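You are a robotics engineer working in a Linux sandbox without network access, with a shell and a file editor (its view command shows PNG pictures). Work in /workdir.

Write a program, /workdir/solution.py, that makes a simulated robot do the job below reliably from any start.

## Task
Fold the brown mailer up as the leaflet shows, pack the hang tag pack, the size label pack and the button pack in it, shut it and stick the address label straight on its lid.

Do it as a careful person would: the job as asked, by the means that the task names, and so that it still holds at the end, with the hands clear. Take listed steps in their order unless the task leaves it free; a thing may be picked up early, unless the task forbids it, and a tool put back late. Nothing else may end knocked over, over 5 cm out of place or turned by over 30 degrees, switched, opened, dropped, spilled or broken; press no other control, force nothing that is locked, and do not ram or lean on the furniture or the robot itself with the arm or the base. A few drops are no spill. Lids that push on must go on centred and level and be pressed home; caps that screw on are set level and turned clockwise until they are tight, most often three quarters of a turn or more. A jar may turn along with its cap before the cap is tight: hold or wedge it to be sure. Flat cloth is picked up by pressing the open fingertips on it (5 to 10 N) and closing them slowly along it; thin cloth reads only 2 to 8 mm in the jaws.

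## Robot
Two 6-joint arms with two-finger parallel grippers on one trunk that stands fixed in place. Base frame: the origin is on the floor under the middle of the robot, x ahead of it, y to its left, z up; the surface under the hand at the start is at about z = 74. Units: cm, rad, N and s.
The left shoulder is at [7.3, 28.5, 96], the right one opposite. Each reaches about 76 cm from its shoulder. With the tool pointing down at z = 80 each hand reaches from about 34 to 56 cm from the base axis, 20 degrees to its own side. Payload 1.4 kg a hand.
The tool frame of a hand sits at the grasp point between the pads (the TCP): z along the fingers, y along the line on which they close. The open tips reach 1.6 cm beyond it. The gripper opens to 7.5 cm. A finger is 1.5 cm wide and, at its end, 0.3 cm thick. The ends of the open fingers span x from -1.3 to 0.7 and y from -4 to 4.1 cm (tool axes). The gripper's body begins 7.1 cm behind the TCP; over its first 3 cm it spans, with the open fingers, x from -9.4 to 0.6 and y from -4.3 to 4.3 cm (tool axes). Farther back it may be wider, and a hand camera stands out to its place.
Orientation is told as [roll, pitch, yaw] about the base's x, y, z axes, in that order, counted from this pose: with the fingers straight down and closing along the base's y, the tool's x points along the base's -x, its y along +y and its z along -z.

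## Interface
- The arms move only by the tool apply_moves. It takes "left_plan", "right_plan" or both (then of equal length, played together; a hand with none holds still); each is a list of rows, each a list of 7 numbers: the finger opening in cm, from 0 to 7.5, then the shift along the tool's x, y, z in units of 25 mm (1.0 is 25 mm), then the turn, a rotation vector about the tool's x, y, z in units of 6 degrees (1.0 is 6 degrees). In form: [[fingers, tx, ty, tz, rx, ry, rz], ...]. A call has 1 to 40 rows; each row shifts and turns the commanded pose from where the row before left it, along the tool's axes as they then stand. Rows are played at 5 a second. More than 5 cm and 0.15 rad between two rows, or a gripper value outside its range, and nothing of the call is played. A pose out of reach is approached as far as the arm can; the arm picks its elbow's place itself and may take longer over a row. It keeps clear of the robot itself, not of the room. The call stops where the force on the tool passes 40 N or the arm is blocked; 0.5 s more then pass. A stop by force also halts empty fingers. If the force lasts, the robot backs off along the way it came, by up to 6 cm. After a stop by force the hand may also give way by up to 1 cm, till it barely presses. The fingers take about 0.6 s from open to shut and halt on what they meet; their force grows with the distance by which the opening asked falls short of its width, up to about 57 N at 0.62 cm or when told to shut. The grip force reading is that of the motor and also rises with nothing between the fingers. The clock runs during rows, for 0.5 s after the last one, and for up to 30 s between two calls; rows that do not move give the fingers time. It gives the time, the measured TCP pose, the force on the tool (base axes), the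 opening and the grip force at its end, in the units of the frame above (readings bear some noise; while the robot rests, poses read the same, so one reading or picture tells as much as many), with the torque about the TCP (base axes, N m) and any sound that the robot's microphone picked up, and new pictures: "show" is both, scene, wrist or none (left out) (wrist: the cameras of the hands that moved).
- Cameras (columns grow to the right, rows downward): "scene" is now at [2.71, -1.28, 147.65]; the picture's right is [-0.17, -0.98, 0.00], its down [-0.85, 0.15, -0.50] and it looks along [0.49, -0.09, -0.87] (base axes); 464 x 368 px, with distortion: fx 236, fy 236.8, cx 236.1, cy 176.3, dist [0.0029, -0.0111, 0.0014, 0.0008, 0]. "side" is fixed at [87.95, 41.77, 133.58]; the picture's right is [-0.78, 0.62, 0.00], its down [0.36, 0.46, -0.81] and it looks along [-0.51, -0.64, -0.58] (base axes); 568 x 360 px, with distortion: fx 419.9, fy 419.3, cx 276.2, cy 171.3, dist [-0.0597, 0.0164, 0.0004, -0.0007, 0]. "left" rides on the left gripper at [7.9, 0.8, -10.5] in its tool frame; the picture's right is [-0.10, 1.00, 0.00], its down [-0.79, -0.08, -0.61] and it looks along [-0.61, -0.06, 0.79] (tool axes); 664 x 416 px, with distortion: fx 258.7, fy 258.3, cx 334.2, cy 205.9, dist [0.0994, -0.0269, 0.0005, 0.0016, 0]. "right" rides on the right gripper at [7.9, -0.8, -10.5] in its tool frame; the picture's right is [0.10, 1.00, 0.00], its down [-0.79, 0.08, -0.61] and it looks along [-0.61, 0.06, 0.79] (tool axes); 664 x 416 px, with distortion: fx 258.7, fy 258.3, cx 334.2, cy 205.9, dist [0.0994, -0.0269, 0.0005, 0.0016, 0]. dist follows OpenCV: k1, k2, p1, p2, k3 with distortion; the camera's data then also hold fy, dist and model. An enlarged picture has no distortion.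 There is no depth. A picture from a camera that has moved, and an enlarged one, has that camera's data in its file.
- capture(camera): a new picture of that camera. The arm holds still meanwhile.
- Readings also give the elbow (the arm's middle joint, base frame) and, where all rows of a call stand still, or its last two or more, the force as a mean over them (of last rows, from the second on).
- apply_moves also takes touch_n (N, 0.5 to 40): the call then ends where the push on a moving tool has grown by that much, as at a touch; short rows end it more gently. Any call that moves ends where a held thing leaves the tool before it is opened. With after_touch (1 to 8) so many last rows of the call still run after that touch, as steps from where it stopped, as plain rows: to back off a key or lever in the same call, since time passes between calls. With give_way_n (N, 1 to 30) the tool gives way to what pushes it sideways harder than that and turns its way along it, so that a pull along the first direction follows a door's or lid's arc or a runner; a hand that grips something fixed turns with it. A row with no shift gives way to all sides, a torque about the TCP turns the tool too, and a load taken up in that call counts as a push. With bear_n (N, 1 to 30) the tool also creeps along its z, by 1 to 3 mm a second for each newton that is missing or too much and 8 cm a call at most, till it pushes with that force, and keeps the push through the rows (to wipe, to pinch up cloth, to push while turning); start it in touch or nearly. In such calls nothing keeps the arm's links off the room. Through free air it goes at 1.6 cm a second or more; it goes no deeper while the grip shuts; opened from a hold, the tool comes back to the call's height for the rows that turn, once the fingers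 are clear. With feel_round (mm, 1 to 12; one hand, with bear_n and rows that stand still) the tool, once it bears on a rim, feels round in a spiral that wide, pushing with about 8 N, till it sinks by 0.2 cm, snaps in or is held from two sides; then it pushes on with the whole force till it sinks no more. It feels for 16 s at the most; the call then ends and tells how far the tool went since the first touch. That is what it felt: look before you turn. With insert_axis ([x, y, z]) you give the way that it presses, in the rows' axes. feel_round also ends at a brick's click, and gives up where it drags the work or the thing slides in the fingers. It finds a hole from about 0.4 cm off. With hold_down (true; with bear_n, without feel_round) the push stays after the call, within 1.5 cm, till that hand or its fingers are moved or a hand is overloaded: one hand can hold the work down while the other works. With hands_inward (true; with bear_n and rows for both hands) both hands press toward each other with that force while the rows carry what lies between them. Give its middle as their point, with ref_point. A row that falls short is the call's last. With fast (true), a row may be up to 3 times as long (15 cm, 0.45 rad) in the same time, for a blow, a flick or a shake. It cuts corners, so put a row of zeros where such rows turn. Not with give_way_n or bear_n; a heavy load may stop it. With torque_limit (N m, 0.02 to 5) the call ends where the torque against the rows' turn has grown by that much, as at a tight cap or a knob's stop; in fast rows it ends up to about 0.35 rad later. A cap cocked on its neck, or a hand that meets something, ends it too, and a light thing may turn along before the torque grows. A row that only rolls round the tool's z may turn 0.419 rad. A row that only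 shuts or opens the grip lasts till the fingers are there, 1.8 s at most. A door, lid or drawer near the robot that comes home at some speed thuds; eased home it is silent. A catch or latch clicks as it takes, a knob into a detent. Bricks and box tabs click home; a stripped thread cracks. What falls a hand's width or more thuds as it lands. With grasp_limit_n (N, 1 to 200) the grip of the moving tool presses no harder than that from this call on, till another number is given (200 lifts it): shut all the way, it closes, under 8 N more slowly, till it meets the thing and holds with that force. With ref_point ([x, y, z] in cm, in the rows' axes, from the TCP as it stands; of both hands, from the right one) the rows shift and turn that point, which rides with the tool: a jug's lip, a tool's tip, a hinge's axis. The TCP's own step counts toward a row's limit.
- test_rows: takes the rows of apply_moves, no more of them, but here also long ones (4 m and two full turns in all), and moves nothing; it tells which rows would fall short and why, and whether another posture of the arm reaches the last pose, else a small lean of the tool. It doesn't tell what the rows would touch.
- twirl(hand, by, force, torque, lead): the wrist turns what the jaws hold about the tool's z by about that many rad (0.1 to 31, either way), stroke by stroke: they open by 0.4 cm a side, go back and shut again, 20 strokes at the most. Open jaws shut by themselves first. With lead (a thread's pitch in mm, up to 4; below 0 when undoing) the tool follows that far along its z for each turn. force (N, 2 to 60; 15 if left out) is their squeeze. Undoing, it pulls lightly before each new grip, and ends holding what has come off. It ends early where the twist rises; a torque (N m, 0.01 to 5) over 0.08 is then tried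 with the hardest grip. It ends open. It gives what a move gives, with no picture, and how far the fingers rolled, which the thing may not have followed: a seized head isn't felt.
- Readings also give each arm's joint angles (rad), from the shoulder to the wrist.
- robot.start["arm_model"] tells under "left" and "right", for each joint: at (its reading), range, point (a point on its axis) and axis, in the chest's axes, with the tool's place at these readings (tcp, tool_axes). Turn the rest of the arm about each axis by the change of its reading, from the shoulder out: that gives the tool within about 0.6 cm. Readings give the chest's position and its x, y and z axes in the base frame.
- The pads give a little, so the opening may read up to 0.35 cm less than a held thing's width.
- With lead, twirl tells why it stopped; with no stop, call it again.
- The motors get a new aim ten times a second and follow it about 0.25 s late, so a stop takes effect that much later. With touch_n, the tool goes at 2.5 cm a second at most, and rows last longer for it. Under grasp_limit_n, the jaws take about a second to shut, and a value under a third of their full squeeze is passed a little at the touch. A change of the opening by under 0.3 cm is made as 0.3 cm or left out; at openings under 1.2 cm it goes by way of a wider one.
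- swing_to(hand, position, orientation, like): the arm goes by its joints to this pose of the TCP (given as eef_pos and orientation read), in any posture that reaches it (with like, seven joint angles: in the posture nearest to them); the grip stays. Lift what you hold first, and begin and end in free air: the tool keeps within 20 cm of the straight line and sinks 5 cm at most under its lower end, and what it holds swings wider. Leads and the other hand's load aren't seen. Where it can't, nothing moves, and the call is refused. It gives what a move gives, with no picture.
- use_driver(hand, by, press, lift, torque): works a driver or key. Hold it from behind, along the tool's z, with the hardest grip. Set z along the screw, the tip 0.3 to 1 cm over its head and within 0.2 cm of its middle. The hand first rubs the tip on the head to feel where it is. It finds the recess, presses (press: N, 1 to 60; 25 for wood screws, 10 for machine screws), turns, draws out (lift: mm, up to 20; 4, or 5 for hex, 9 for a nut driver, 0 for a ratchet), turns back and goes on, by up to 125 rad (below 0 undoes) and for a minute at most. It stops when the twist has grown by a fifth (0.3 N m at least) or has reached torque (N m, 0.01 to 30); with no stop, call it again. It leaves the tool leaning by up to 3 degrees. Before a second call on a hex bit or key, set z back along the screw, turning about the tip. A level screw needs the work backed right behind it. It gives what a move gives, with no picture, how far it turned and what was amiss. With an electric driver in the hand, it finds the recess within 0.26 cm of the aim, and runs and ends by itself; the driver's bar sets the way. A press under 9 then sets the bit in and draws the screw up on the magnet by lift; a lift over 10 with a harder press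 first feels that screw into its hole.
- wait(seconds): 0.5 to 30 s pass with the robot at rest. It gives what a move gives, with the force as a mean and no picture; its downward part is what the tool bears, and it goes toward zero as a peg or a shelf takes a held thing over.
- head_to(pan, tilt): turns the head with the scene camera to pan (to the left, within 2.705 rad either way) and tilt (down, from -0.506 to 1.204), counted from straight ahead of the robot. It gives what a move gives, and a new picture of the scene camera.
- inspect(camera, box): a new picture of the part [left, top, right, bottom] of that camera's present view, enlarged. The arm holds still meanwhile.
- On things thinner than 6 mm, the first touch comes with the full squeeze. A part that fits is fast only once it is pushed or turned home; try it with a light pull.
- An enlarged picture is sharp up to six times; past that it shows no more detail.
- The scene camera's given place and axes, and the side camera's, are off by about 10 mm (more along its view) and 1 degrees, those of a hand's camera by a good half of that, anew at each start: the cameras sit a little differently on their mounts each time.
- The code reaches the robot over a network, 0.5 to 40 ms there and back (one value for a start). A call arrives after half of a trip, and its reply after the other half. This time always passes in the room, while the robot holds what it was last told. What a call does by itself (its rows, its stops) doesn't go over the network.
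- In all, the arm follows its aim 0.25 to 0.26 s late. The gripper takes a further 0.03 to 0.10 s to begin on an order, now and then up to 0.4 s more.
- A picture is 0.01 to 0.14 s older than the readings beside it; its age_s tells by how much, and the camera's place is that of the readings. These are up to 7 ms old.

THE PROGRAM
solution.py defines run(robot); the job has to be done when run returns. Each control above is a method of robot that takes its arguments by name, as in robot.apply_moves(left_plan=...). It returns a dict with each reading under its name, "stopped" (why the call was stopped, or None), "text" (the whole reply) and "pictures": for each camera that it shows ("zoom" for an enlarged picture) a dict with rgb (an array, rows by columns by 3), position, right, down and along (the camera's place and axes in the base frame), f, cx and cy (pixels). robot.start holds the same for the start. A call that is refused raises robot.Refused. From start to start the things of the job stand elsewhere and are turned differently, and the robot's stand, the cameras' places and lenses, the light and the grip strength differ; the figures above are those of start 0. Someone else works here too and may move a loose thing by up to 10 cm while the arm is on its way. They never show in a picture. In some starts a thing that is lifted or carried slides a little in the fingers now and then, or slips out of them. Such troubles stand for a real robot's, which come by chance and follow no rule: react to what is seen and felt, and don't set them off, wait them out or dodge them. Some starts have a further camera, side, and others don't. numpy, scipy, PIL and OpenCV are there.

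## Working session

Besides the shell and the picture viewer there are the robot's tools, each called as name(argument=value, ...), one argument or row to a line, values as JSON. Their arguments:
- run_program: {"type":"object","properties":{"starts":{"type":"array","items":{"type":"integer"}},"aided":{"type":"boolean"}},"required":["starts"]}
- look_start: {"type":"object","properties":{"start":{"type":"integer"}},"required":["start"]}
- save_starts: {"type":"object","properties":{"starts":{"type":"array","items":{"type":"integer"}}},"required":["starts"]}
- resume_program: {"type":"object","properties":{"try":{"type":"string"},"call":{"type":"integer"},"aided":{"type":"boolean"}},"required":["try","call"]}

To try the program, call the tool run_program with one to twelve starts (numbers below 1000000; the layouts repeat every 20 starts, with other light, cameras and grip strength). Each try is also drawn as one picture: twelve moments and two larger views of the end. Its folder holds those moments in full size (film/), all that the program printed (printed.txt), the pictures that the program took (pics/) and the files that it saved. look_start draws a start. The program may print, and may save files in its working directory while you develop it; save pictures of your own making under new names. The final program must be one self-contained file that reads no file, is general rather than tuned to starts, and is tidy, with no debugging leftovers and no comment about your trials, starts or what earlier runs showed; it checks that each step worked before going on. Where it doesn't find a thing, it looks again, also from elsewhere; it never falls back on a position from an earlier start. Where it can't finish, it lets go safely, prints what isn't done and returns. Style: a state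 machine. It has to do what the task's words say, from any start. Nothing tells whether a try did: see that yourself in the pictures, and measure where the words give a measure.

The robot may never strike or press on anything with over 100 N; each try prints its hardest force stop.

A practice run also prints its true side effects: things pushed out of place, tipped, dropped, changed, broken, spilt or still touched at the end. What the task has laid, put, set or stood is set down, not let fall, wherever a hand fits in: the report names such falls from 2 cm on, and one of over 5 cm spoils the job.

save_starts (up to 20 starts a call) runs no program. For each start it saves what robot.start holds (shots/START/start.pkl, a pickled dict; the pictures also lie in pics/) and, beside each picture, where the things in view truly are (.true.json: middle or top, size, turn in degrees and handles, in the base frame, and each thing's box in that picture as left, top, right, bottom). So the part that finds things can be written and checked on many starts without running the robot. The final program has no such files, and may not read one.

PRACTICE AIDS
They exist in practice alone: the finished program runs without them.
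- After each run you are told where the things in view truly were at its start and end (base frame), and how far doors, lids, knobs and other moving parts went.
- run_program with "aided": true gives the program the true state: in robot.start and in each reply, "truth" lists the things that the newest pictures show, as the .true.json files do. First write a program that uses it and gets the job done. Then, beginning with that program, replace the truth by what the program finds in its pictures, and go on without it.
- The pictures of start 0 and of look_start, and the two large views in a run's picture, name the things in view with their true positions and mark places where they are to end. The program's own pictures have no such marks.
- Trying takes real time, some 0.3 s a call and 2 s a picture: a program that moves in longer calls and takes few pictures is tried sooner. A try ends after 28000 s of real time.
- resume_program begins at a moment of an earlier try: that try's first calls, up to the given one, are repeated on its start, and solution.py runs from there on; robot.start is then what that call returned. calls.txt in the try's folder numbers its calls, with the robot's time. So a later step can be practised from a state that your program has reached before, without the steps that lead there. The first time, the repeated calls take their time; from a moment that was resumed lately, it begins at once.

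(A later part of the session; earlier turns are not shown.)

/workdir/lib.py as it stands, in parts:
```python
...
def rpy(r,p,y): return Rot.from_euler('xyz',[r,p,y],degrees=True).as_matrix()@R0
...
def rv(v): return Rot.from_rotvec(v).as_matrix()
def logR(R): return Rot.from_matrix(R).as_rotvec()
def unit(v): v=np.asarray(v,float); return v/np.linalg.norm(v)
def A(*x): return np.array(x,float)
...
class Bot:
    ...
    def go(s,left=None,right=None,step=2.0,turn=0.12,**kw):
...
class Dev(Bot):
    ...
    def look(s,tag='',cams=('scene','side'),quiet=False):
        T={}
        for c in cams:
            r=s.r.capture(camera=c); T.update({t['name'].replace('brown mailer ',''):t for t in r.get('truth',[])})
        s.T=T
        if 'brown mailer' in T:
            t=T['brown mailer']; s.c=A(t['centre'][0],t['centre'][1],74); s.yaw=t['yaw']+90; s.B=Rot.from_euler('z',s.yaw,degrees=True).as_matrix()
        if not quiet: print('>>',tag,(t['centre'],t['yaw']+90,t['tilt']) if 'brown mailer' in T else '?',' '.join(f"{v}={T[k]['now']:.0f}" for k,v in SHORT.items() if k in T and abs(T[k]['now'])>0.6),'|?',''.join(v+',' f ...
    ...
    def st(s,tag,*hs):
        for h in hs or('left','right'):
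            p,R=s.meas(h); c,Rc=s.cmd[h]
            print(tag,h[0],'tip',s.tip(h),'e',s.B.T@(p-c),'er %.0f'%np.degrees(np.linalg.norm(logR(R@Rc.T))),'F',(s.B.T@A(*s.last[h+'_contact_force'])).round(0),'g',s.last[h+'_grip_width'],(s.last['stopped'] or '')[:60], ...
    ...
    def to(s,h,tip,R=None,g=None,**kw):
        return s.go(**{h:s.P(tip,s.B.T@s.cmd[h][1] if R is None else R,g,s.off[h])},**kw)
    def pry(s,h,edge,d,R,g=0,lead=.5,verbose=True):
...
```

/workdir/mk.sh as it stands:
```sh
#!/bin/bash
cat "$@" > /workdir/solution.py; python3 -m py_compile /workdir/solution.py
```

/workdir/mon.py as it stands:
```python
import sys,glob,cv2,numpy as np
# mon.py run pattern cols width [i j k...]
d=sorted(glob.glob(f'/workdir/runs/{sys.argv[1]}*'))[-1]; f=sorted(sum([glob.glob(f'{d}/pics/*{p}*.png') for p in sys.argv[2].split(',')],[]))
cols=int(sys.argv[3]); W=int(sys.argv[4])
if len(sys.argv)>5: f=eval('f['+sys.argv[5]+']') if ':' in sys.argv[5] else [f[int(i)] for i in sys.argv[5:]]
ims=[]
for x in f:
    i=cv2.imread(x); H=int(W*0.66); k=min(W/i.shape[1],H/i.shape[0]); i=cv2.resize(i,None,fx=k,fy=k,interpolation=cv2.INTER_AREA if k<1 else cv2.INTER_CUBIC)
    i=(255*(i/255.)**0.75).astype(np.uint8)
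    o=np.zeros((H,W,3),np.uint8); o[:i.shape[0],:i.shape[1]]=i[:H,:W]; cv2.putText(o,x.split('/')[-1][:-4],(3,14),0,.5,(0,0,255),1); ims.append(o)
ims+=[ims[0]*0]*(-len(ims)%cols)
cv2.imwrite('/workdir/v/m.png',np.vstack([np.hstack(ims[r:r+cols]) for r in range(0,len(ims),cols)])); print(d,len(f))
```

```bash
cd /workdir
cat > kin.py <<'E'
import numpy as np
from scipy.spatial.transform import Rotation as Rot
class Kin:
    def __init__(s,m,chest=(0,0,96)):
        ix=[0,1,3,4,5,6]
        s.at=np.array(m['at'])[ix]; s.lim=np.array(m['range'])[ix]; s.pt=np.array(m['point'])[ix]+chest
        s.ax=np.array(m['axis'])[ix]; s.ax/=np.linalg.norm(s.ax,axis=1)[:,None]
        s.p=np.array(m['tcp'])+chest; s.R=Rot.from_matrix(np.array(m['tool_axes']).T).as_matrix()
    def fk(s,q):
        R=np.eye(3); t=np.zeros(3); P=[]; X=[]
        Rs=Rot.from_rotvec(s.ax*(q-s.at)[:,None]).as_matrix()
        for i in range(6):
            P.append(R@s.pt[i]+t); X.append(R@s.ax[i]); Rn=R@Rs[i]; t=P[-1]-Rn@s.pt[i]; R=Rn
        return R@s.p+t,R@s.R,np.array(P),np.array(X)
    def ik(s,p,R,q=None):
        q=s.at.copy() if q is None else q.copy()
        for _ in range(60):
            a,B,P,X=s.fk(q); e=np.r_[p-a,20*Rot.from_matrix(R@B.T).as_rotvec()]
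            if np.linalg.norm(e)<.01: break
            J=np.r_[np.cross(X,a-P).T,20*X.T]; dq=np.linalg.solve(J.T@J+1*np.eye(6),J.T@e)
            q=np.clip(q+dq/max(1,np.abs(dq).max()/.4),*s.lim.T)
        return q,np.linalg.norm(e)
E
python3 - <<'E'
import pickle,numpy as np
from kin import *
exec(open('lib.py').read())
s=pickle.load(open('shots/12/start.pkl','rb'))
c=s['pictures']['scene']
def bp(u,v,z):
    d=c['along']+c['right']*(u-c['cx'])/c['f']+c['down']*(v-c['cy'])/c['fy']; return c['position']+d*(z-c['position'][2])/d[2]
print('platform',[bp(*p,86.3) for p in[(60,248),(390,229),(426,332)]], 'table',[bp(*p,74) for p in[(60,242),(360,226),(315,100),(100,84)]],'leaflet',[bp(*p,74) for p in[(181,110),(279,104)]])
K=Kin(s['arm_model']['right'])
for name,R in(('down',rpy(0,0,0)),('yaw90',rpy(0,0,90)),('yaw-60',rpy(0,0,-60)),('yaw150',rpy(0,0,150)),('lean+y15',rpy(15,0,0)),('tip toward robot 15,yaw90',rpy(-15,0,-90)@np.diag([-1,-1,1])),('fwd30',rpy(0,-30,0))):
    print(name,R[:,2])
    for y in(15,0,-15):
        ok=[x for x in range(10,75) if K.ik(A(x,y,75.6),R)[1]<.05]; print('   y',y,ok[:1],ok[-1:],end='')
    print()
E
```

```text
platform [array([16.39, 44.53, 86.3 ]), array([ 15.2 , -43.15,  86.3 ]), array([ -7.9 , -42.35,  86.3 ])] table [array([21.07, 54.13, 74.  ]), array([ 19.42, -42.33,  74.  ]), array([ 75.81, -40.56,  74.  ]), array([92.69, 56.18, 74.  ])] leaflet [array([74.08, 18.2 , 74.  ]), array([ 74.56, -24.34,  74.  ])]
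down [ 0.  0. -1.]
   y 15 [10] [30]   y 0 [10] [45]   y -15 [10] [53]
yaw90 [ 0.  0. -1.]
   y 15 [10] [26]   y 0 [10] [47]   y -15 [10] [55]
yaw-60 [ 0.  0. -1.]
   y 15 [30] [38]   y 0 [21] [50]   y -15 [11] [56]
yaw150 [ 0.  0. -1.]
   y 15 [10] [35]   y 0 [10] [52]   y -15 [10] [37]
lean+y15 [ 0.    0.26 -0.97]
   y 15 [10] [38]   y 0 [10] [49]   y -15 [10] [54]
tip toward robot 15,yaw90 [-0.26 -0.   -0.97]
   y 15 [10] [20]   y 0 [10] [40]   y -15 [10] [49]
fwd30 [ 0.5   0.   -0.87]
   y 15 [10] [43]   y 0 [10] [58]   y -15 [10] [65]
```

```bash
cd /workdir
cat >> lib.py <<'E'
def ori(z,x):
    z=unit(z); x=unit(A(*x)-z*np.dot(x,z)); return np.c_[x,np.cross(z,x),z]
def lean(az,t,cam):
    az,t,cam=np.radians([az,t,cam]); ax=A(np.sin(az),-np.cos(az),0)
    return rv(ax*t)@ori((0,0,-1),(np.cos(cam),np.sin(cam),0))
def cs(a): return np.cos(np.radians(a)),np.sin(np.radians(a))
E
cat > e3.py <<'E'
def run(robot):
    b=Dev(robot); b.look('start',quiet=True)
    RL=lean(-90,35,170); RR=lean(0,15,-90); v=-5
    b.go(left=b.P((1,6,6),RL,0),right=b.P((-13,v,5),RR,0))
    b.to('left',(1,6,-1.5),step=1); b.off['right']=A(0,-.22,1.6); b.st('hold','left')
    def arc(a,r,n=0):
        c,s=cs(a); return A(-5.67-r*c-n*s,v,.15+r*s-n*c)
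    for k in range(3):
        c=b.pry('right',(-11.85,v,0),(1,0,0),RR,lead=.65); r=-c[0]-5.67
        b.go(right=[b.P(arc(a,r),RR,0,b.off['right']) for a in range(3,20,3)]); b.look(cams=['scene'])
        if b.T['front wall']['now']>5: break
    else: return
    b.go(right=[b.P(arc(a,r),RR,0,b.off['right']) for a in range(21,52,3)]); b.st('50','right'); b.look(cams=['scene'])
    b.to('right',arc(50,8)); b.look('rel',cams=['scene'])
    b.to('right',(-14,v,1),lean(0,45,-90))
    for a in(60,90,110,130,150):
        b.go(right=[b.P(arc(x,5,.15),lean(0,45,-90),0,b.off['right']) for x in range(20,a+1,10)]); b.st(a,'right'); b.look(a,['scene'])
        b.go(right=[b.P(arc(x,5,.15),lean(0,45,-90),0,b.off['right']) for x in range(a,19,-10)]); b.look('rel',['scene'])
    robot.wait(seconds=10); b.look('later');  b.st('hold','left')
E
./mk.sh lib.py e3.py
```

```text
(no output)
```

run_program(
  starts=[12],
  aided=true,
)

```text
start 12: the program ran to its end; ended at 52 s after 60 calls; force stops 0; side effects: parcel is still touched; picture: runs/012_start12/film.png
truly, at the start (base frame, cm): brown mailer middle [43.3, 2.2, 74.1], turned -95.0 degrees; hang tag pack middle [50.1, -26.4, 74.8], turned -69.0 degrees; brown mailer inside top [43.7, 2.2, 74.3], turned -95.0 degrees; size label pack middle [59.8, -18.9, 74.8], turned 42.0 degrees; button pack middle [30.1, -30.5, 74.8], turned -67.0 degrees; address label middle [50.5, 25.9, 81.5], turned -54.0 degrees; yellow t-shirt middle [36.0, 52.3, 76.6], its own corners (two of the hem, then the upper outer ends) [[41.6, 56.8, 76.0], [41.3, 53.6, 74.5], [35.7, 55.1, 74.5], [41.4, 41.9, 74.5]], the middle of its top edge [32.6, 50.7, 74.8], 23% lying open; brown mailer right inner wall middle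 [41.8, -16.7, 74.1], turned to 0.0 degrees (shut 90.0, open 0.0); brown mailer right wall top middle [42.0, -13.2, 74.1], turned to 0.0 degrees (shut 90.0, open 0.0); brown mailer right front ear middle [33.8, -8.1, 74.1], turned to -0.0 degrees (shut 90.0, open 0.0); brown mailer right outer wall middle [42.3, -9.8, 74.1], turned to -0.0 degrees (shut 90.0, open 0.0); shirt tray middle [47.0, 51.5, 76.0], turned -90.0 degrees; brown mailer right back ear middle [51.0, -9.5, 74.1], turned to 0.0 degrees (shut 90.0, open 0.0); brown mailer front wall middle [34.5, 2.9, 74.1], turned to 0.0 degrees (shut 90.0, open 0.0); label feeder middle [54.0, 28.5, 77.7], turned -54.0 degrees; brown mailer left inner wall middle [44.8, 21.1, 74.1], turned to 0.0 degrees (shut 90.0, open 0.0)
truly, at the end (base frame, cm): brown mailer middle [45.2, 1.6, 74.1], turned -84.0 degrees; hang tag pack middle [50.1, -26.4, 74.8], turned -69.0 degrees; brown mailer inside top [45.6, 1.7, 74.3], turned -84.0 degrees; size label pack middle [59.8, -18.9, 74.8], turned 42.0 degrees; button pack middle [30.1, -30.5, 74.8], turned -67.0 degrees; address label middle [50.5, 25.9, 81.5], turned -54.0 degrees; brown mailer left outer wall middle [43.9, 13.6, 74.2], turned to 0.0 degrees (shut 90.0, open 0.0); brown mailer front wall middle [36.5, 0.7, 74.1], turned to 0.0 degrees (shut 90.0, open 0.0); brown mailer right front ear middle [37.8, -10.2, 74.2], turned to -0.0 degrees (shut 90.0, open 0.0); brown mailer left back ear middle [52.6, 13.5, 74.2], turned to 0.0 degrees (shut 90.0, open 0.0); brown mailer left wall top middle [43.5, 17.0, 74.2], turned to -0.0 degrees (shut 90.0, open 0.0); brown mailer back wall middle [54.0, 2.6, 74.1], turned to 0.0 degrees (shut 90.0, open 0.0); brown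 mailer left front ear middle [35.4, 11.6, 74.2], turned to 0.0 degrees (shut 90.0, open 0.0); brown mailer left inner wall middle [43.2, 20.4, 74.2], turned to -0.0 degrees (shut 90.0, open 0.0); brown mailer right outer wall middle [46.5, -10.3, 74.2], turned to 0.0 degrees (shut 90.0, open 0.0); brown mailer left lid wing middle [61.5, 13.5, 74.2], turned to 0.0 degrees (shut 90.0, open 0.0)
truly, parts that move: brown mailer right inner wall turns from 90 (shut) to 0 (open) degrees: 0 at the start, 0 to 0 on the way, 0 at the end; brown mailer right wall top turns from 90 (shut) to 0 (open) degrees: 0 at the start, 0 to 0 on the way, -0 at the end; brown mailer right front ear turns from 90 (shut) to 0 (open) degrees: -0 at the start, -0 to -0 on the way, -0 at the end; brown mailer right outer wall turns from 90 (shut) to 0 (open) degrees: -0 at the start, -0 to -0 on the way, 0 at the end; brown mailer right back ear turns from 90 (shut) to 0 (open) degrees: 0 at the start, 0 to 0 on the way, 0 at the end; brown mailer front wall turns from 90 (shut) to 0 (open) degrees: 0 at the start, 0 to 0.1 on the way, 0 at the end; brown mailer left inner wall turns from 90 (shut) to 0 (open) degrees: 0 at the start, 0 to 0 on the way, -0 at the end; brown mailer left outer wall turns from 90 (shut) to 0 (open) degrees: -0 at the start, -0 to -0 on the way, 0 at the end
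hold l tip [ 1.23  5.9  -0.02] e [ 0.23 -0.08  1.47] er 1 F [-3.  2.  5.] g 0.0  
z0 0.11: 0.02) (1.36,0.08|0.44,0.01) (1.50,0.10|0.50,-0.03)
>>  ([44.3, 1.8, 74.1], 0.0, 0)  |? 
z0 0.06: 0.06) (0.67,-0.00|0.73,0.14) (0.84,0.05|0.76,0.15)
>>  ([44.7, 1.7, 74.1], 3.0, 0)  |? 
z0 0.06: .02) (0.78,0.06|0.62,-0.01) (0.94,0.10|0.66,-0.04)
>>  ([45.2, 1.6, 74.1], 6.0, 0)  |?
```

```bash
cd /workdir
python3 - <<'E'
s=open('e3.py').read()
s=s.replace("RL=lean(-90,35,170); RR=lean(0,15,-90); v=-5","RL=lean(-90,35,90); RR=lean(0,15,-90); v=-2.6")
s=s.replace("b.P((1,6,6),RL,0)","b.P((1,0,6),RL,5)").replace("(1,6,-1.5)","(1,0,-2)").replace("RL=lean(-90,35,90)","RL=lean(-90,30,90)")
open('e3.py','w').write(s)
E
./mk.sh lib.py e3.py
```

```text
(no output)
```

run_program(
  starts=[10],
  aided=true,
)

```text
start 10: the program ran to its end; ended at 55 s after 64 calls; force stops 0; side effects: none; picture: runs/013_start10/film.png
truly, at the start (base frame, cm): brown mailer middle [38.8, 2.1, 74.1], turned -89.0 degrees; hang tag pack middle [52.0, -21.9, 74.8], turned 55.0 degrees; brown mailer inside top [39.2, 2.1, 74.3], turned -89.0 degrees; size label pack middle [52.2, -33.2, 74.8], turned 134.0 degrees; button pack middle [34.8, -28.5, 74.8], turned -106.0 degrees; address label middle [56.8, 24.7, 81.5], turned -63.0 degrees; brown mailer front wall middle [30.0, 1.9, 74.1], turned to -0.0 degrees (shut 90.0, open 0.0); brown mailer left front ear middle [29.8, 12.9, 74.1], turned to -0.0 degrees (shut 90.0, open 0.0); brown mailer right front ear middle [30.4, -9.1, 74.1], turned to -0.0 degrees (shut 90.0, open 0.0); brown mailer left outer wall middle [38.5, 14.1, 74.1], turned to -0.0 degrees (shut 90.0, open 0.0); brown mailer right inner wall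 middle [39.3, -16.8, 74.1], turned to 0.0 degrees (shut 90.0, open 0.0); brown mailer left wall top middle [38.4, 17.6, 74.1], turned to 0.0 degrees (shut 90.0, open 0.0); brown mailer right wall top middle [39.2, -13.4, 74.1], turned to 0.0 degrees (shut 90.0, open 0.0); brown mailer right outer wall middle [39.1, -9.9, 74.1], turned to -0.0 degrees (shut 90.0, open 0.0); brown mailer left inner wall middle [38.3, 21.0, 74.1], turned to 0.0 degrees (shut 90.0, open 0.0); brown mailer back wall middle [47.6, 2.3, 74.1], turned to -0.0 degrees (shut 90.0, open 0.0)
truly, at the end (base frame, cm): brown mailer middle [38.8, 2.1, 74.1], turned -89.0 degrees; hang tag pack middle [52.0, -21.9, 74.8], turned 55.0 degrees; brown mailer inside top [39.2, 2.1, 74.3], turned -89.0 degrees; size label pack middle [52.2, -33.2, 74.8], turned 134.0 degrees; button pack middle [34.8, -28.5, 74.8], turned -106.0 degrees; address label middle [56.8, 24.7, 81.5], turned -63.0 degrees; brown mailer front wall middle [30.0, 1.9, 74.1], turned to -0.0 degrees (shut 90.0, open 0.0); brown mailer right front ear middle [30.4, -9.1, 74.1], turned to -0.0 degrees (shut 90.0, open 0.0); brown mailer right wall top middle [39.2, -13.4, 74.1], turned to 0.0 degrees (shut 90.0, open 0.0); brown mailer left front ear middle [29.8, 12.9, 74.1], turned to -0.0 degrees (shut 90.0, open 0.0); brown mailer right outer wall middle [39.1, -9.9, 74.1], turned to -0.0 degrees (shut 90.0, open 0.0); brown mailer right inner wall middle [39.3, -16.8, 74.1], turned to 0.0 degrees (shut 90.0, open 0.0); brown mailer left outer wall middle [38.5, 14.1, 74.1], turned to -0.0 degrees (shut 90.0, open 0.0); brown mailer left wall top middle [38.4, 17.6, 74.1], turned to 0.0 degrees (shut 90.0, open 0.0); brown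 mailer back wall middle [47.6, 2.3, 74.1], turned to -0.0 degrees (shut 90.0, open 0.0); brown mailer right back ear middle [47.7, -8.7, 74.1], turned to 0.0 degrees (shut 90.0, open 0.0)
truly, parts that move: brown mailer front wall turns from 90 (shut) to 0 (open) degrees: -0 at the start, -0 to -0 on the way, -0 at the end; brown mailer left front ear turns from 90 (shut) to 0 (open) degrees: -0 at the start, -0 to -0 on the way, -0 at the end; brown mailer right front ear turns from 90 (shut) to 0 (open) degrees: -0 at the start, -0 to -0 on the way, -0 at the end; brown mailer left outer wall turns from 90 (shut) to 0 (open) degrees: -0 at the start, -0 to -0 on the way, -0 at the end; brown mailer right inner wall turns from 90 (shut) to 0 (open) degrees: 0 at the start, 0 to 0 on the way, 0 at the end; brown mailer left wall top turns from 90 (shut) to 0 (open) degrees: 0 at the start, 0 to 0 on the way, 0 at the end; brown mailer right wall top turns from 90 (shut) to 0 (open) degrees: 0 at the start, 0 to 0 on the way, 0 at the end; brown mailer right outer wall turns from 90 (shut) to 0 (open) degrees: -0 at the start, -0 to -0 on the way, -0 at the end
hold l tip [-7.33  3.78 12.08] e [-8.37  3.34 14.25] er 43 F [-5.  4.  1.] g 5.0  
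z0 13.01 4) (5.14,0.04|-3.34,-0.81) (5.22,0.02|-3.22,-0.76)
>>  ([38.8, 2.1, 74.1], 1.0, 0)  |? 
z0 11.95 5.45,10.16|-3.65,-11.41) (5.52,10.05|-3.52,-11.40)
>>  ([38.8, 2.1, 74.1], 1.0, 0)  |? 
z0 12.09 (5.43,10.13|-3.63,-11.38) (5.59,9.99|-3.59,-11.34)
>>  ([38.8, 2.1, 74.1], 1.0, 0)  |?
```

```bash
cd /workdir
python3 - <<'E'
s=open('e3.py').read()
s=s.replace("RL=lean(-90,30,90); RR=lean(0,15,-90); v=-2.6","RL=lean(-90,40,170); RR=lean(0,15,-90); v=-2.6")
s=s.replace("b.P((1,0,6),RL,5)","b.P((4,-2.6,6),RL,0)").replace("(1,0,-2)","(4,-2.6,-2)").replace("b.st('hold','left')\n    def","b.st('hold')\n    def")
open('e3.py','w').write(s)
E
./mk.sh lib.py e3.py
```

```text
(no output)
```

run_program(
  starts=[10],
  aided=true,
)

```text
start 10: the program ran to its end; ended at 42 s after 48 calls; force stops 0; side effects: parcel is still touched; parcel front is still touched; picture: runs/014_start10/film.png
truly, at the start (base frame, cm): brown mailer middle [38.8, 2.1, 74.1], turned -89.0 degrees; hang tag pack middle [52.0, -21.9, 74.8], turned 55.0 degrees; brown mailer inside top [39.2, 2.1, 74.3], turned -89.0 degrees; size label pack middle [52.2, -33.2, 74.8], turned 134.0 degrees; button pack middle [34.8, -28.5, 74.8], turned -106.0 degrees; address label middle [56.8, 24.7, 81.5], turned -63.0 degrees; brown mailer front wall middle [30.0, 1.9, 74.1], turned to -0.0 degrees (shut 90.0, open 0.0); brown mailer left front ear middle [29.8, 12.9, 74.1], turned to -0.0 degrees (shut 90.0, open 0.0); brown mailer right front ear middle [30.4, -9.1, 74.1], turned to -0.0 degrees (shut 90.0, open 0.0); brown mailer left outer wall middle [38.5, 14.1, 74.1], turned to -0.0 degrees (shut 90.0, open 0.0); brown mailer right inner wall middle [39.3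, -16.8, 74.1], turned to 0.0 degrees (shut 90.0, open 0.0); brown mailer left wall top middle [38.4, 17.6, 74.1], turned to 0.0 degrees (shut 90.0, open 0.0); brown mailer right wall top middle [39.2, -13.4, 74.1], turned to 0.0 degrees (shut 90.0, open 0.0); brown mailer right outer wall middle [39.1, -9.9, 74.1], turned to -0.0 degrees (shut 90.0, open 0.0); brown mailer left inner wall middle [38.3, 21.0, 74.1], turned to 0.0 degrees (shut 90.0, open 0.0); brown mailer back wall middle [47.6, 2.3, 74.1], turned to -0.0 degrees (shut 90.0, open 0.0)
truly, at the end (base frame, cm): brown mailer middle [39.8, 1.1, 74.3], turned -86.0 degrees; hang tag pack middle [52.0, -21.9, 74.8], turned 55.0 degrees; brown mailer inside top [40.2, 1.2, 74.5], turned -86.0 degrees; size label pack middle [52.2, -33.2, 74.8], turned 134.0 degrees; button pack middle [34.8, -28.5, 74.8], turned -106.0 degrees; address label middle [56.8, 24.7, 81.5], turned -63.0 degrees; brown mailer back wall middle [48.6, 1.8, 74.1], turned to 1.9 degrees (shut 90.0, open 0.0); brown mailer front wall middle [31.1, 0.5, 74.9], turned to 4.6 degrees (shut 90.0, open 0.0); brown mailer right front ear middle [32.0, -10.5, 74.9], turned to 0.0 degrees (shut 90.0, open 0.0); brown mailer right back ear middle [49.3, -9.2, 74.1], turned to 0.0 degrees (shut 90.0, open 0.0); brown mailer right outer wall middle [40.7, -10.8, 74.3], turned to 0.0 degrees (shut 90.0, open 0.0); brown mailer left back ear middle [47.7, 12.7, 74.2], turned to 0.0 degrees (shut 90.0, open 0.0); brown mailer lid middle [57.2, 2.4, 74.1], turned to 0.0 degrees (shut 90.0, open 0.0); brown mailer left outer wall middle [38.9, 13.1, 74.3], turned to 0.0 degrees (shut 90.0, open 0.0); brown mailer right wall top middle [41.0, -14.3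, 74.3], turned to -0.0 degrees (shut 90.0, open 0.0); brown mailer left front ear middle [30.4, 11.5, 74.9], turned to 0.0 degrees (shut 90.0, open 0.0)
truly, parts that move: brown mailer front wall turns from 90 (shut) to 0 (open) degrees: -0 at the start, -0.1 to 4.6 on the way, 4.6 at the end; brown mailer left front ear turns from 90 (shut) to 0 (open) degrees: -0 at the start, -0 to -0 on the way, 0 at the end; brown mailer right front ear turns from 90 (shut) to 0 (open) degrees: -0 at the start, -0 to -0 on the way, 0 at the end; brown mailer left outer wall turns from 90 (shut) to 0 (open) degrees: -0 at the start, -0 to -0 on the way, 0 at the end; brown mailer right inner wall turns from 90 (shut) to 0 (open) degrees: 0 at the start, 0 to 0 on the way, 0 at the end; brown mailer left wall top turns from 90 (shut) to 0 (open) degrees: 0 at the start, 0 to 0 on the way, 0 at the end; brown mailer right wall top turns from 90 (shut) to 0 (open) degrees: 0 at the start, 0 to 0 on the way, -0 at the end; brown mailer right outer wall turns from 90 (shut) to 0 (open) degrees: -0 at the start, -0 to -0 on the way, 0 at the end
hold l tip [ 4.21 -3.24  0.08] e [ 0.21 -0.59  2.03] er 3 F [-3.  3.  7.] g 0.0  
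hold r tip [-12.85  -2.63   5.06] e [-0.06 -0.03  0.  ] er 0 F [ 0. -1. -0.] g 0.0  
z0 -0.23 5) (-0.04,0.11|0.64,-0.09) (-0.00,0.04|0.80,-0.06)
>>  ([39.3, 1.4, 74.2], 2.0, 0) F=3 |? 
z0 -0.27 .25) (-0.05,0.01|1.05,0.31) (-0.01,0.04|1.21,0.34)
>>  ([39.7, 1.2, 74.3], 4.0, 2) F=4 B=2 |? 
z0 -0.33 15) (-0.24,-0.01|0.84,0.23) (-0.18,0.02|0.98,0.28)
>>  ([39.8, 1.1, 74.3], 4.0, 2) F=5 B=2 |?
```

```bash
cd /workdir; python3 mon.py 014 scene,side 3 560 1 3 6
```

```text
/workdir/runs/014_start10 3
```

View /workdir/v/m.png

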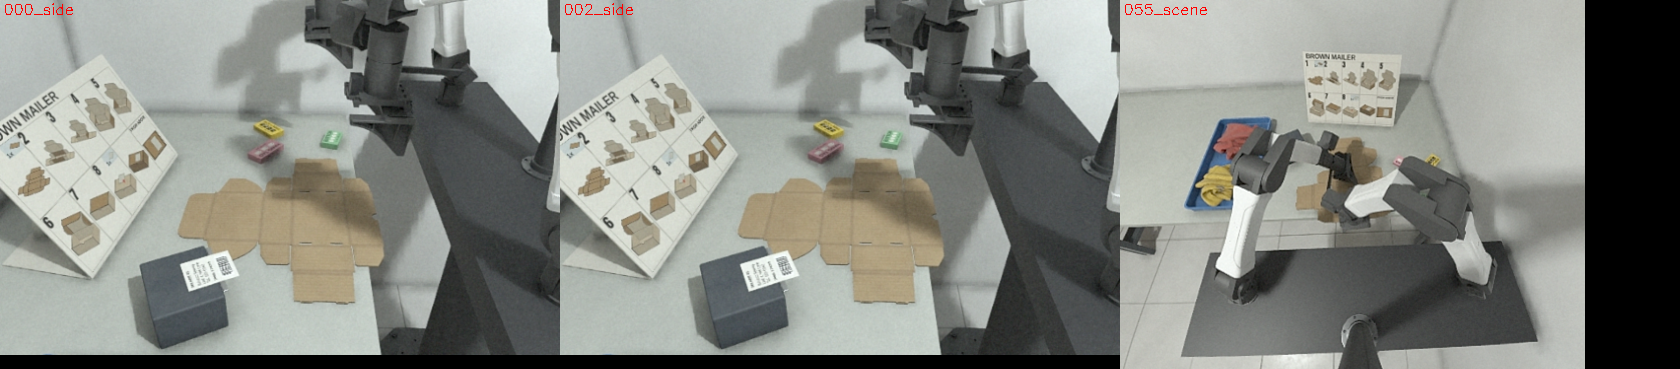

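```bash
cd /workdir
python3 - <<'E'
s=open('e3.py').read()
s=s.replace("RL=lean(-90,40,170)","RL=lean(-60,25,110)")
s=s.replace("(4,-2.6,6)","(-1,-2.6,6)").replace("(4,-2.6,-2)","(-1,-2.6,-2.5)").replace("range(3,20,3)]); b.look","range(3,20,3)]); b.st(18,'right'); b.look")
open('e3.py','w').write(s)
E
./mk.sh lib.py e3.py
```

```text
(no output)
```

run_program(
  starts=[12],
  aided=true,
)

```text
start 12: the program ran to its end; ended at 37 s after 41 calls; force stops 0; side effects: none; picture: runs/015_start12/film.png
truly, at the start (base frame, cm): brown mailer middle [43.3, 2.2, 74.1], turned -95.0 degrees; hang tag pack middle [50.1, -26.4, 74.8], turned -69.0 degrees; brown mailer inside top [43.7, 2.2, 74.3], turned -95.0 degrees; size label pack middle [59.8, -18.9, 74.8], turned 42.0 degrees; button pack middle [30.1, -30.5, 74.8], turned -67.0 degrees; address label middle [50.5, 25.9, 81.5], turned -54.0 degrees; yellow t-shirt middle [36.0, 52.3, 76.6], its own corners (two of the hem, then the upper outer ends) [[41.6, 56.8, 76.0], [41.3, 53.6, 74.5], [35.7, 55.1, 74.5], [41.4, 41.9, 74.5]], the middle of its top edge [32.6, 50.7, 74.8], 23% lying open; brown mailer right inner wall middle [41.8, -16.7, 74.1], turned to 0.0 degrees (shut 90.0, open 0.0); brown mailer right wall top middle [42.0, -13.2, 74.1], turned to 0.0 degrees (shut 90.0, open 0.0); brown mailer right front ear middle [33.8, -8.1, 74.1], turned to -0.0 degrees (shut 90.0, open 0.0); brown mailer right outer wall middle [42.3, -9.8, 74.1], turned to -0.0 degrees (shut 90.0, open 0.0); shirt tray middle [47.0, 51.5, 76.0], turned -90.0 degrees; brown mailer right back ear middle [51.0, -9.5, 74.1], turned to 0.0 degrees (shut 90.0, open 0.0); brown mailer front wall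 middle [34.5, 2.9, 74.1], turned to 0.0 degrees (shut 90.0, open 0.0); label feeder middle [54.0, 28.5, 77.7], turned -54.0 degrees; brown mailer left inner wall middle [44.8, 21.1, 74.1], turned to 0.0 degrees (shut 90.0, open 0.0)
truly, at the end (base frame, cm): brown mailer middle [43.3, 2.2, 74.1], turned -95.0 degrees; hang tag pack middle [50.1, -26.4, 74.8], turned -69.0 degrees; brown mailer inside top [43.7, 2.2, 74.3], turned -95.0 degrees; size label pack middle [59.8, -18.9, 74.8], turned 42.0 degrees; button pack middle [30.1, -30.5, 74.8], turned -67.0 degrees; address label middle [50.5, 25.9, 81.5], turned -54.0 degrees; brown mailer right front ear middle [33.8, -8.1, 74.1], turned to -0.0 degrees (shut 90.0, open 0.0); brown mailer front wall middle [34.5, 2.9, 74.1], turned to 0.0 degrees (shut 90.0, open 0.0); brown mailer left front ear middle [35.5, 13.9, 74.1], turned to -0.0 degrees (shut 90.0, open 0.0); brown mailer left outer wall middle [44.3, 14.2, 74.1], turned to -0.0 degrees (shut 90.0, open 0.0); brown mailer left wall top middle [44.5, 17.6, 74.1], turned to 0.0 degrees (shut 90.0, open 0.0); brown mailer left inner wall middle [44.8, 21.1, 74.1], turned to 0.0 degrees (shut 90.0, open 0.0); brown mailer right outer wall middle [42.3, -9.8, 74.1], turned to -0.0 degrees (shut 90.0, open 0.0); brown mailer left back ear middle [52.8, 12.5, 74.1], turned to 0.0 degrees (shut 90.0, open 0.0); brown mailer right wall top middle [42.0, -13.2, 74.1], turned to 0.0 degrees (shut 90.0, open 0.0); brown mailer back wall middle [52.1, 1.5, 74.1], turned to -0.0 degrees (shut 90.0, open 0.0)
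truly, parts that move: brown mailer right inner wall turns from 90 (shut) to 0 (open) degrees: 0 at the start, 0 to 0 on the way, 0 at the end; brown mailer right wall top turns from 90 (shut) to 0 (open) degrees: 0 at the start, 0 to 0 on the way, 0 at the end; brown mailer right front ear turns from 90 (shut) to 0 (open) degrees: -0 at the start, -0 to -0 on the way, -0 at the end; brown mailer right outer wall turns from 90 (shut) to 0 (open) degrees: -0 at the start, -0 to -0 on the way, -0 at the end; brown mailer right back ear turns from 90 (shut) to 0 (open) degrees: 0 at the start, 0 to 0 on the way, 0 at the end; brown mailer front wall turns from 90 (shut) to 0 (open) degrees: 0 at the start, 0 to 0 on the way, 0 at the end; brown mailer left inner wall turns from 90 (shut) to 0 (open) degrees: 0 at the start, 0 to 0 on the way, 0 at the end; brown mailer left front ear turns from 90 (shut) to 0 (open) degrees: -0 at the start, -0 to -0 on the way, -0 at the end
hold l tip [-4.97  7.15  9.17] e [-3.98  9.59 11.72] er 18 F [-0.  1. -1.] g 0.0  
hold r tip [-11.78  -7.32   8.63] e [ 1.1 -4.6  3.6] er 18 F [-0. -1.  0.] g 0.0  
z0 4.11: .83) (1.50,3.68|0.30,-4.93) (1.50,3.67|0.50,-5.02)
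18 r tip [-10.35  -7.64   7.78] e [-0.61 -4.92  6.37] er 18 F [-1. -2.  0.] g 0.0  
>>  ([43.3, 2.2, 74.1], -5.0, 0)  |? 
z0 6.21: 4) (-0.84,3.08|0.64,-3.33) (-0.85,3.09|0.85,-3.44)
18 r tip [-12.59  -6.93   5.28] e [-0.94 -4.2   3.25] er 18 F [-1. -1. -1.] g 0.0  
>>  ([43.3, 2.2, 74.1], -5.0, 0)  |? 
z0 3.36: z0 3.36: (-1.43,3.28|0.83,-3.33)
18 r tip [-13.1   -6.81   5.37] e [-0.88 -4.08  3.16] er 18 F [-0.  0. -1.] g 0.0  
>>  ([43.3, 2.2, 74.1], -5.0, 0)  |?
```

```bash
cd /workdir; cat > e4.py <<'E'
def run(robot):
    b=Dev(robot); b.look('start',quiet=True)
    rng=np.random.default_rng(0); out=[]
    def row(p0,R0_,p,R,g): return [float(g),*map(float,R0_.T@(p-p0)/2.5),*map(float,np.degrees(logR(R0_.T@R))/6)]
    b.go(left=((32,24,92),rpy(0,0,0),0),right=((32,-24,92),rpy(0,0,0),0))
    for k in range(260):
        T={}
        for h,sg in(('left',1),('right',-1)):
            R=lean(rng.uniform(-30,130)*-sg,rng.uniform(0,45),180-sg*rng.uniform(-40,100)); p=A(rng.uniform(27,40),sg*rng.uniform(-4,0),rng.uniform(79,86))
            n=20; rows=[row(*b.cmd[h],p+(0,sg*20,0),R,0)]+[row(p,R,p-(0,sg*1.,0),R,0)]*n
            T[h]=(p,R,rows)
        try: t=robot.test_rows(left_plan=T['left'][2],right_plan=T['right'][2])['text']
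        except robot.Refused as e: t='REF '+str(e)
        out.append((T['left'][:2],T['right'][:2],t))
        if k<4: print(t)
    pickle.dump(out,open('probe.pkl','wb'))
E
./mk.sh lib.py e4.py
```

```text
(no output)
```

run_program(
  starts=[12],
  aided=true,
)

```text
start 12: the program ran to its end; ended at 10 s after 263 calls; force stops 0; side effects: none; picture: runs/016_start12/film.png
truly, at the start (base frame, cm): brown mailer middle [43.3, 2.2, 74.1], turned -95.0 degrees; hang tag pack middle [50.1, -26.4, 74.8], turned -69.0 degrees; brown mailer inside top [43.7, 2.2, 74.3], turned -95.0 degrees; size label pack middle [59.8, -18.9, 74.8], turned 42.0 degrees; button pack middle [30.1, -30.5, 74.8], turned -67.0 degrees; address label middle [50.5, 25.9, 81.5], turned -54.0 degrees; yellow t-shirt middle [36.0, 52.3, 76.6], its own corners (two of the hem, then the upper outer ends) [[41.6, 56.8, 76.0], [41.3, 53.6, 74.5], [35.7, 55.1, 74.5], [41.4, 41.9, 74.5]], the middle of its top edge [32.6, 50.7, 74.8], 23% lying open; brown mailer right inner wall middle [41.8, -16.7, 74.1], turned to 0.0 degrees (shut 90.0, open 0.0); brown mailer right wall top middle [42.0, -13.2, 74.1], turned to 0.0 degrees (shut 90.0, open 0.0); brown mailer right front ear middle [33.8, -8.1, 74.1], turned to -0.0 degrees (shut 90.0, open 0.0); brown mailer right outer wall middle [42.3, -9.8, 74.1], turned to -0.0 degrees (shut 90.0, open 0.0); shirt tray middle [47.0, 51.5, 76.0], turned -90.0 degrees; brown mailer right back ear middle [51.0, -9.5, 74.1], turned to 0.0 degrees (shut 90.0, open 0.0); brown mailer front wall middle [34.5, 2.9, 74.1], turned to 0.0 degrees (shut 90.0, open 0.0); label feeder middle [54.0, 28.5, 77.7], turned -54.0 degrees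; brown mailer left inner wall middle [44.8, 21.1, 74.1], turned to 0.0 degrees (shut 90.0, open 0.0)
truly, at the end (base frame, cm): brown mailer middle [43.3, 2.2, 74.1], turned -95.0 degrees; hang tag pack middle [50.1, -26.4, 74.8], turned -69.0 degrees; brown mailer inside top [43.7, 2.2, 74.3], turned -95.0 degrees; size label pack middle [59.8, -18.9, 74.8], turned 42.0 degrees; button pack middle [30.1, -30.5, 74.8], turned -67.0 degrees; address label middle [50.5, 25.9, 81.5], turned -54.0 degrees; brown mailer left front ear middle [35.5, 13.9, 74.1], turned to -0.0 degrees (shut 90.0, open 0.0); brown mailer right inner wall middle [41.8, -16.7, 74.1], turned to 0.0 degrees (shut 90.0, open 0.0); brown mailer left inner wall middle [44.8, 21.1, 74.1], turned to 0.0 degrees (shut 90.0, open 0.0); brown mailer left wall top middle [44.5, 17.6, 74.1], turned to 0.0 degrees (shut 90.0, open 0.0); brown mailer right wall top middle [42.0, -13.2, 74.1], turned to 0.0 degrees (shut 90.0, open 0.0); brown mailer right front ear middle [33.8, -8.1, 74.1], turned to -0.0 degrees (shut 90.0, open 0.0); brown mailer left outer wall middle [44.3, 14.2, 74.1], turned to -0.0 degrees (shut 90.0, open 0.0); brown mailer right outer wall middle [42.3, -9.8, 74.1], turned to -0.0 degrees (shut 90.0, open 0.0); label feeder middle [54.0, 28.5, 77.7], turned -54.0 degrees; brown mailer front wall middle [34.5, 2.9, 74.1], turned to 0.0 degrees (shut 90.0, open 0.0)
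truly, parts that move: brown mailer right inner wall turns from 90 (shut) to 0 (open) degrees: 0 at the start, 0 to 0 on the way, 0 at the end; brown mailer right wall top turns from 90 (shut) to 0 (open) degrees: 0 at the start, 0 to 0 on the way, 0 at the end; brown mailer right front ear turns from 90 (shut) to 0 (open) degrees: -0 at the start, -0 to -0 on the way, -0 at the end; brown mailer right outer wall turns from 90 (shut) to 0 (open) degrees: -0 at the start, -0 to -0 on the way, -0 at the end; brown mailer right back ear turns from 90 (shut) to 0 (open) degrees: 0 at the start, 0 to 0 on the way, 0 at the end; brown mailer front wall turns from 90 (shut) to 0 (open) degrees: 0 at the start, 0 to 0 on the way, 0 at the end; brown mailer left inner wall turns from 90 (shut) to 0 (open) degrees: 0 at the start, 0 to 0 on the way, 0 at the end; brown mailer left front ear turns from 90 (shut) to 0 (open) degrees: -0 at the start, -0 to -0 on the way, -0 at the end
left hand would fall short: row 21 (row 21: the arm would meet the other arm; short by 0.8 cm and 0.0 rad; another posture of the arm reaches the last pose)
left hand would fall short: row 14, 15, 16 (row 14: the arm would meet the other arm; short by 0.9 cm and 0.0 rad; another posture of the arm reaches the last pose)
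right hand would fall short: row 15, 16 (row 15: the arm would meet the other arm; short by 1.0 cm and 0.0 rad; another posture of the arm reaches the last pose)
every row is in reach
every row is in reach
```

```bash
cd /workdir; for g in egl osmesa; do MUJOCO_GL=$g timeout 60 python3 -c "
import mujoco
m=mujoco.MjModel.from_xml_string('<mujoco><worldbody><geom size=\"1\"/></worldbody></mujoco>'); d=mujoco.MjData(m)
r=mujoco.Renderer(m,100,100); mujoco.mj_forward(m,d); r.update_scene(d); print(mujoco.__version__, r.render().mean())" 2>&1 | tail -1; done; which gcc g++ cc; python3 - <<'E'
import pickle,re,collections
o=pickle.load(open('/workdir/runs/016_start12/probe.pkl','rb'))
print(collections.Counter(re.sub(r'[-\d.]+','#',m) for *_,t in o for m in re.findall(r'\(row \d+: ([^;]*);',t)))
E
```

```text
AttributeError: 'NoneType' object has no attribute 'eglQueryString'
AttributeError: 'NoneType' object has no attribute 'glGetError'
Counter({'the arm would meet the other arm': 196, "the arm would meet the robot's body": 9})which: no gcc in (/usr/local/sbin:/usr/local/bin:/usr/sbin:/usr/bin:/sbin:/bin)
which: no g++ in (/usr/local/sbin:/usr/local/bin:/usr/sbin:/usr/bin:/sbin:/bin)
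which: no cc in (/usr/local/sbin:/usr/local/bin:/usr/sbin:/usr/bin:/sbin:/bin)
```

```bash
cd /workdir
python3 - <<'E'
import json,cv2,numpy as np
c=json.load(open('runs/002_start12/pics/008_zoom.json')); im=cv2.imread('runs/002_start12/pics/008_zoom.png'); print(c,im.shape)
c={k:np.array(v) for k,v in c.items()}
S=32; a=np.radians(-5)
u,v=np.meshgrid(31-np.arange(45*S)/S,24-np.arange(48*S)/S,indexing='ij')
P=np.stack([43.3+u*np.cos(a)-v*np.sin(a),2.2+u*np.sin(a)+v*np.cos(a),74.3+0*u],-1)-c['position']; w=P@c['along']
o=cv2.remap(im,(c['cx']+c['f']*(P@c['right'])/w).astype('f4'),(c['cy']+c['f']*(P@c['down'])/w).astype('f4'),cv2.INTER_CUBIC)
cv2.imwrite('v/rect.png',o)
f=o.astype(float); m=((f[...,2]-f[...,0])/(f.sum(-1)+1)>.13).astype(np.uint8)
n,l,st,_=cv2.connectedComponentsWithStats(m); m=(l==l[31*S,24*S]).astype(np.uint8)
cs,_=cv2.findContours(m,cv2.RETR_CCOMP,cv2.CHAIN_APPROX_NONE)
for k in cs:
    if len(k)>60:
        p=cv2.approxPolyDP(k,3.,True)[:,0]; print([(round(float(31-y/S),1),round(float(24-x/S),1)) for x,y in p])
E
```

```text
{'position': [2.46, -0.48, 147.34], 'right': [-0.0686, -0.9976, 0.0], 'down': [-0.8844, 0.0608, -0.4627], 'along': [0.4616, -0.0317, -0.8865], 'f': 656.9, 'cx': 264.4, 'cy': 234.3, 'age_s': 0.025} (374, 464, 3)
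[(27.4, 7.1), (27.0, 7.7), (26.2, 8.1), (24.9, 8.3), (22.2, 8.2), (22.0, 8.4), (22.0, 8.7), (21.4, 8.8), (21.1, 9.3), (19.4, 14.1), (15.9, 14.0), (14.0, 12.8), (12.4, 11.3), (11.8, 10.4), (11.1, 8.9), (11.2, 9.2), (10.8, 9.9), (10.7, 12.2), (9.3, 14.6), (7.9, 14.7), (5.4, 14.6), (4.9, 14.8), (4.9, 16.1), (4.5, 16.2), (4.3, 21.1), (4.5, 21.7), (4.2, 22.8), (3.3, 22.8), (2.9, 23.2), (1.3, 23.2), (0.8, 22.8), (-2.6, 22.8), (-3.0, 23.1), (-4.7, 23.1), (-5.2, 22.8), (-5.8, 22.8), (-5.9, 22.6), (-6.0, 22.7), (-6.2, 19.6), (-6.2, 16.3), (-6.7, 15.9), (-6.8, 13.8), (-7.1, 14.5), (-11.1, 14.4), (-12.5, 11.8), (-12.6, 9.8), (-12.9, 8.4), (-12.8, 1.8), (-12.3, 1.7), (-11.8, 1.2), (-11.7, 0.7), (-11.8, 0.1), (-12.8, -0.6), (-12.8, -7.2), (-12.5, -8.1), (-12.3, -10.6), (-10.9, -13.1), (-9.0, -13.1), (-6.7, -12.9), (-6.5, -14.4), (-6.2, -14.7), (-5.8, -21.1), (-5.7, -21.2), (-5.6, -20.9), (-5.5, -21.2), (-4.9, -21.2), (-4.7, -21.4), (-2.8, -21.4), (-2.2, -21.1), (1.0, -21.1), (1.3, -21.4), (3.0, -21.4), (3.7, -21.0), (4.2, -21.1), (4.4, -20.7), (4.6, -14.6), (5.0, -14.3), (5.0, -12.6), (5.5, -12.8), (6.1, -12.9), (9.4, -12.8), (10.8, -10.3), (10.9, -8.0), (11.2, -7.4), (11.3, -7.5), (11.8, -8.5), (12.5, -9.5), (14.5, -11.2), (15.8, -12.1), (19.5, -12.0), (21.4, -6.8), (22.0, -6.7), (22.2, -6.3), (22.4, -6.2), (25.0, -6.2), (26.3, -6.0), (27.0, -5.5), (27.5, -4.8), (27.6, -4.2), (27.7, 5.8)]
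[(-3.0, 9.0), (-3.7, 8.9), (-4.7, 9.0), (-4.0, 9.1)]
[(-2.6, -7.5), (-2.8, -7.7), (-4.6, -7.8), (-4.9, -7.5), (-4.6, -7.2), (-2.9, -7.3)]
[(3.2, -7.3), (3.2, -7.6), (3.1, -7.7), (2.9, -7.6), (1.3, -7.7), (1.0, -7.4), (1.3, -7.2), (3.2, -7.2)]
```

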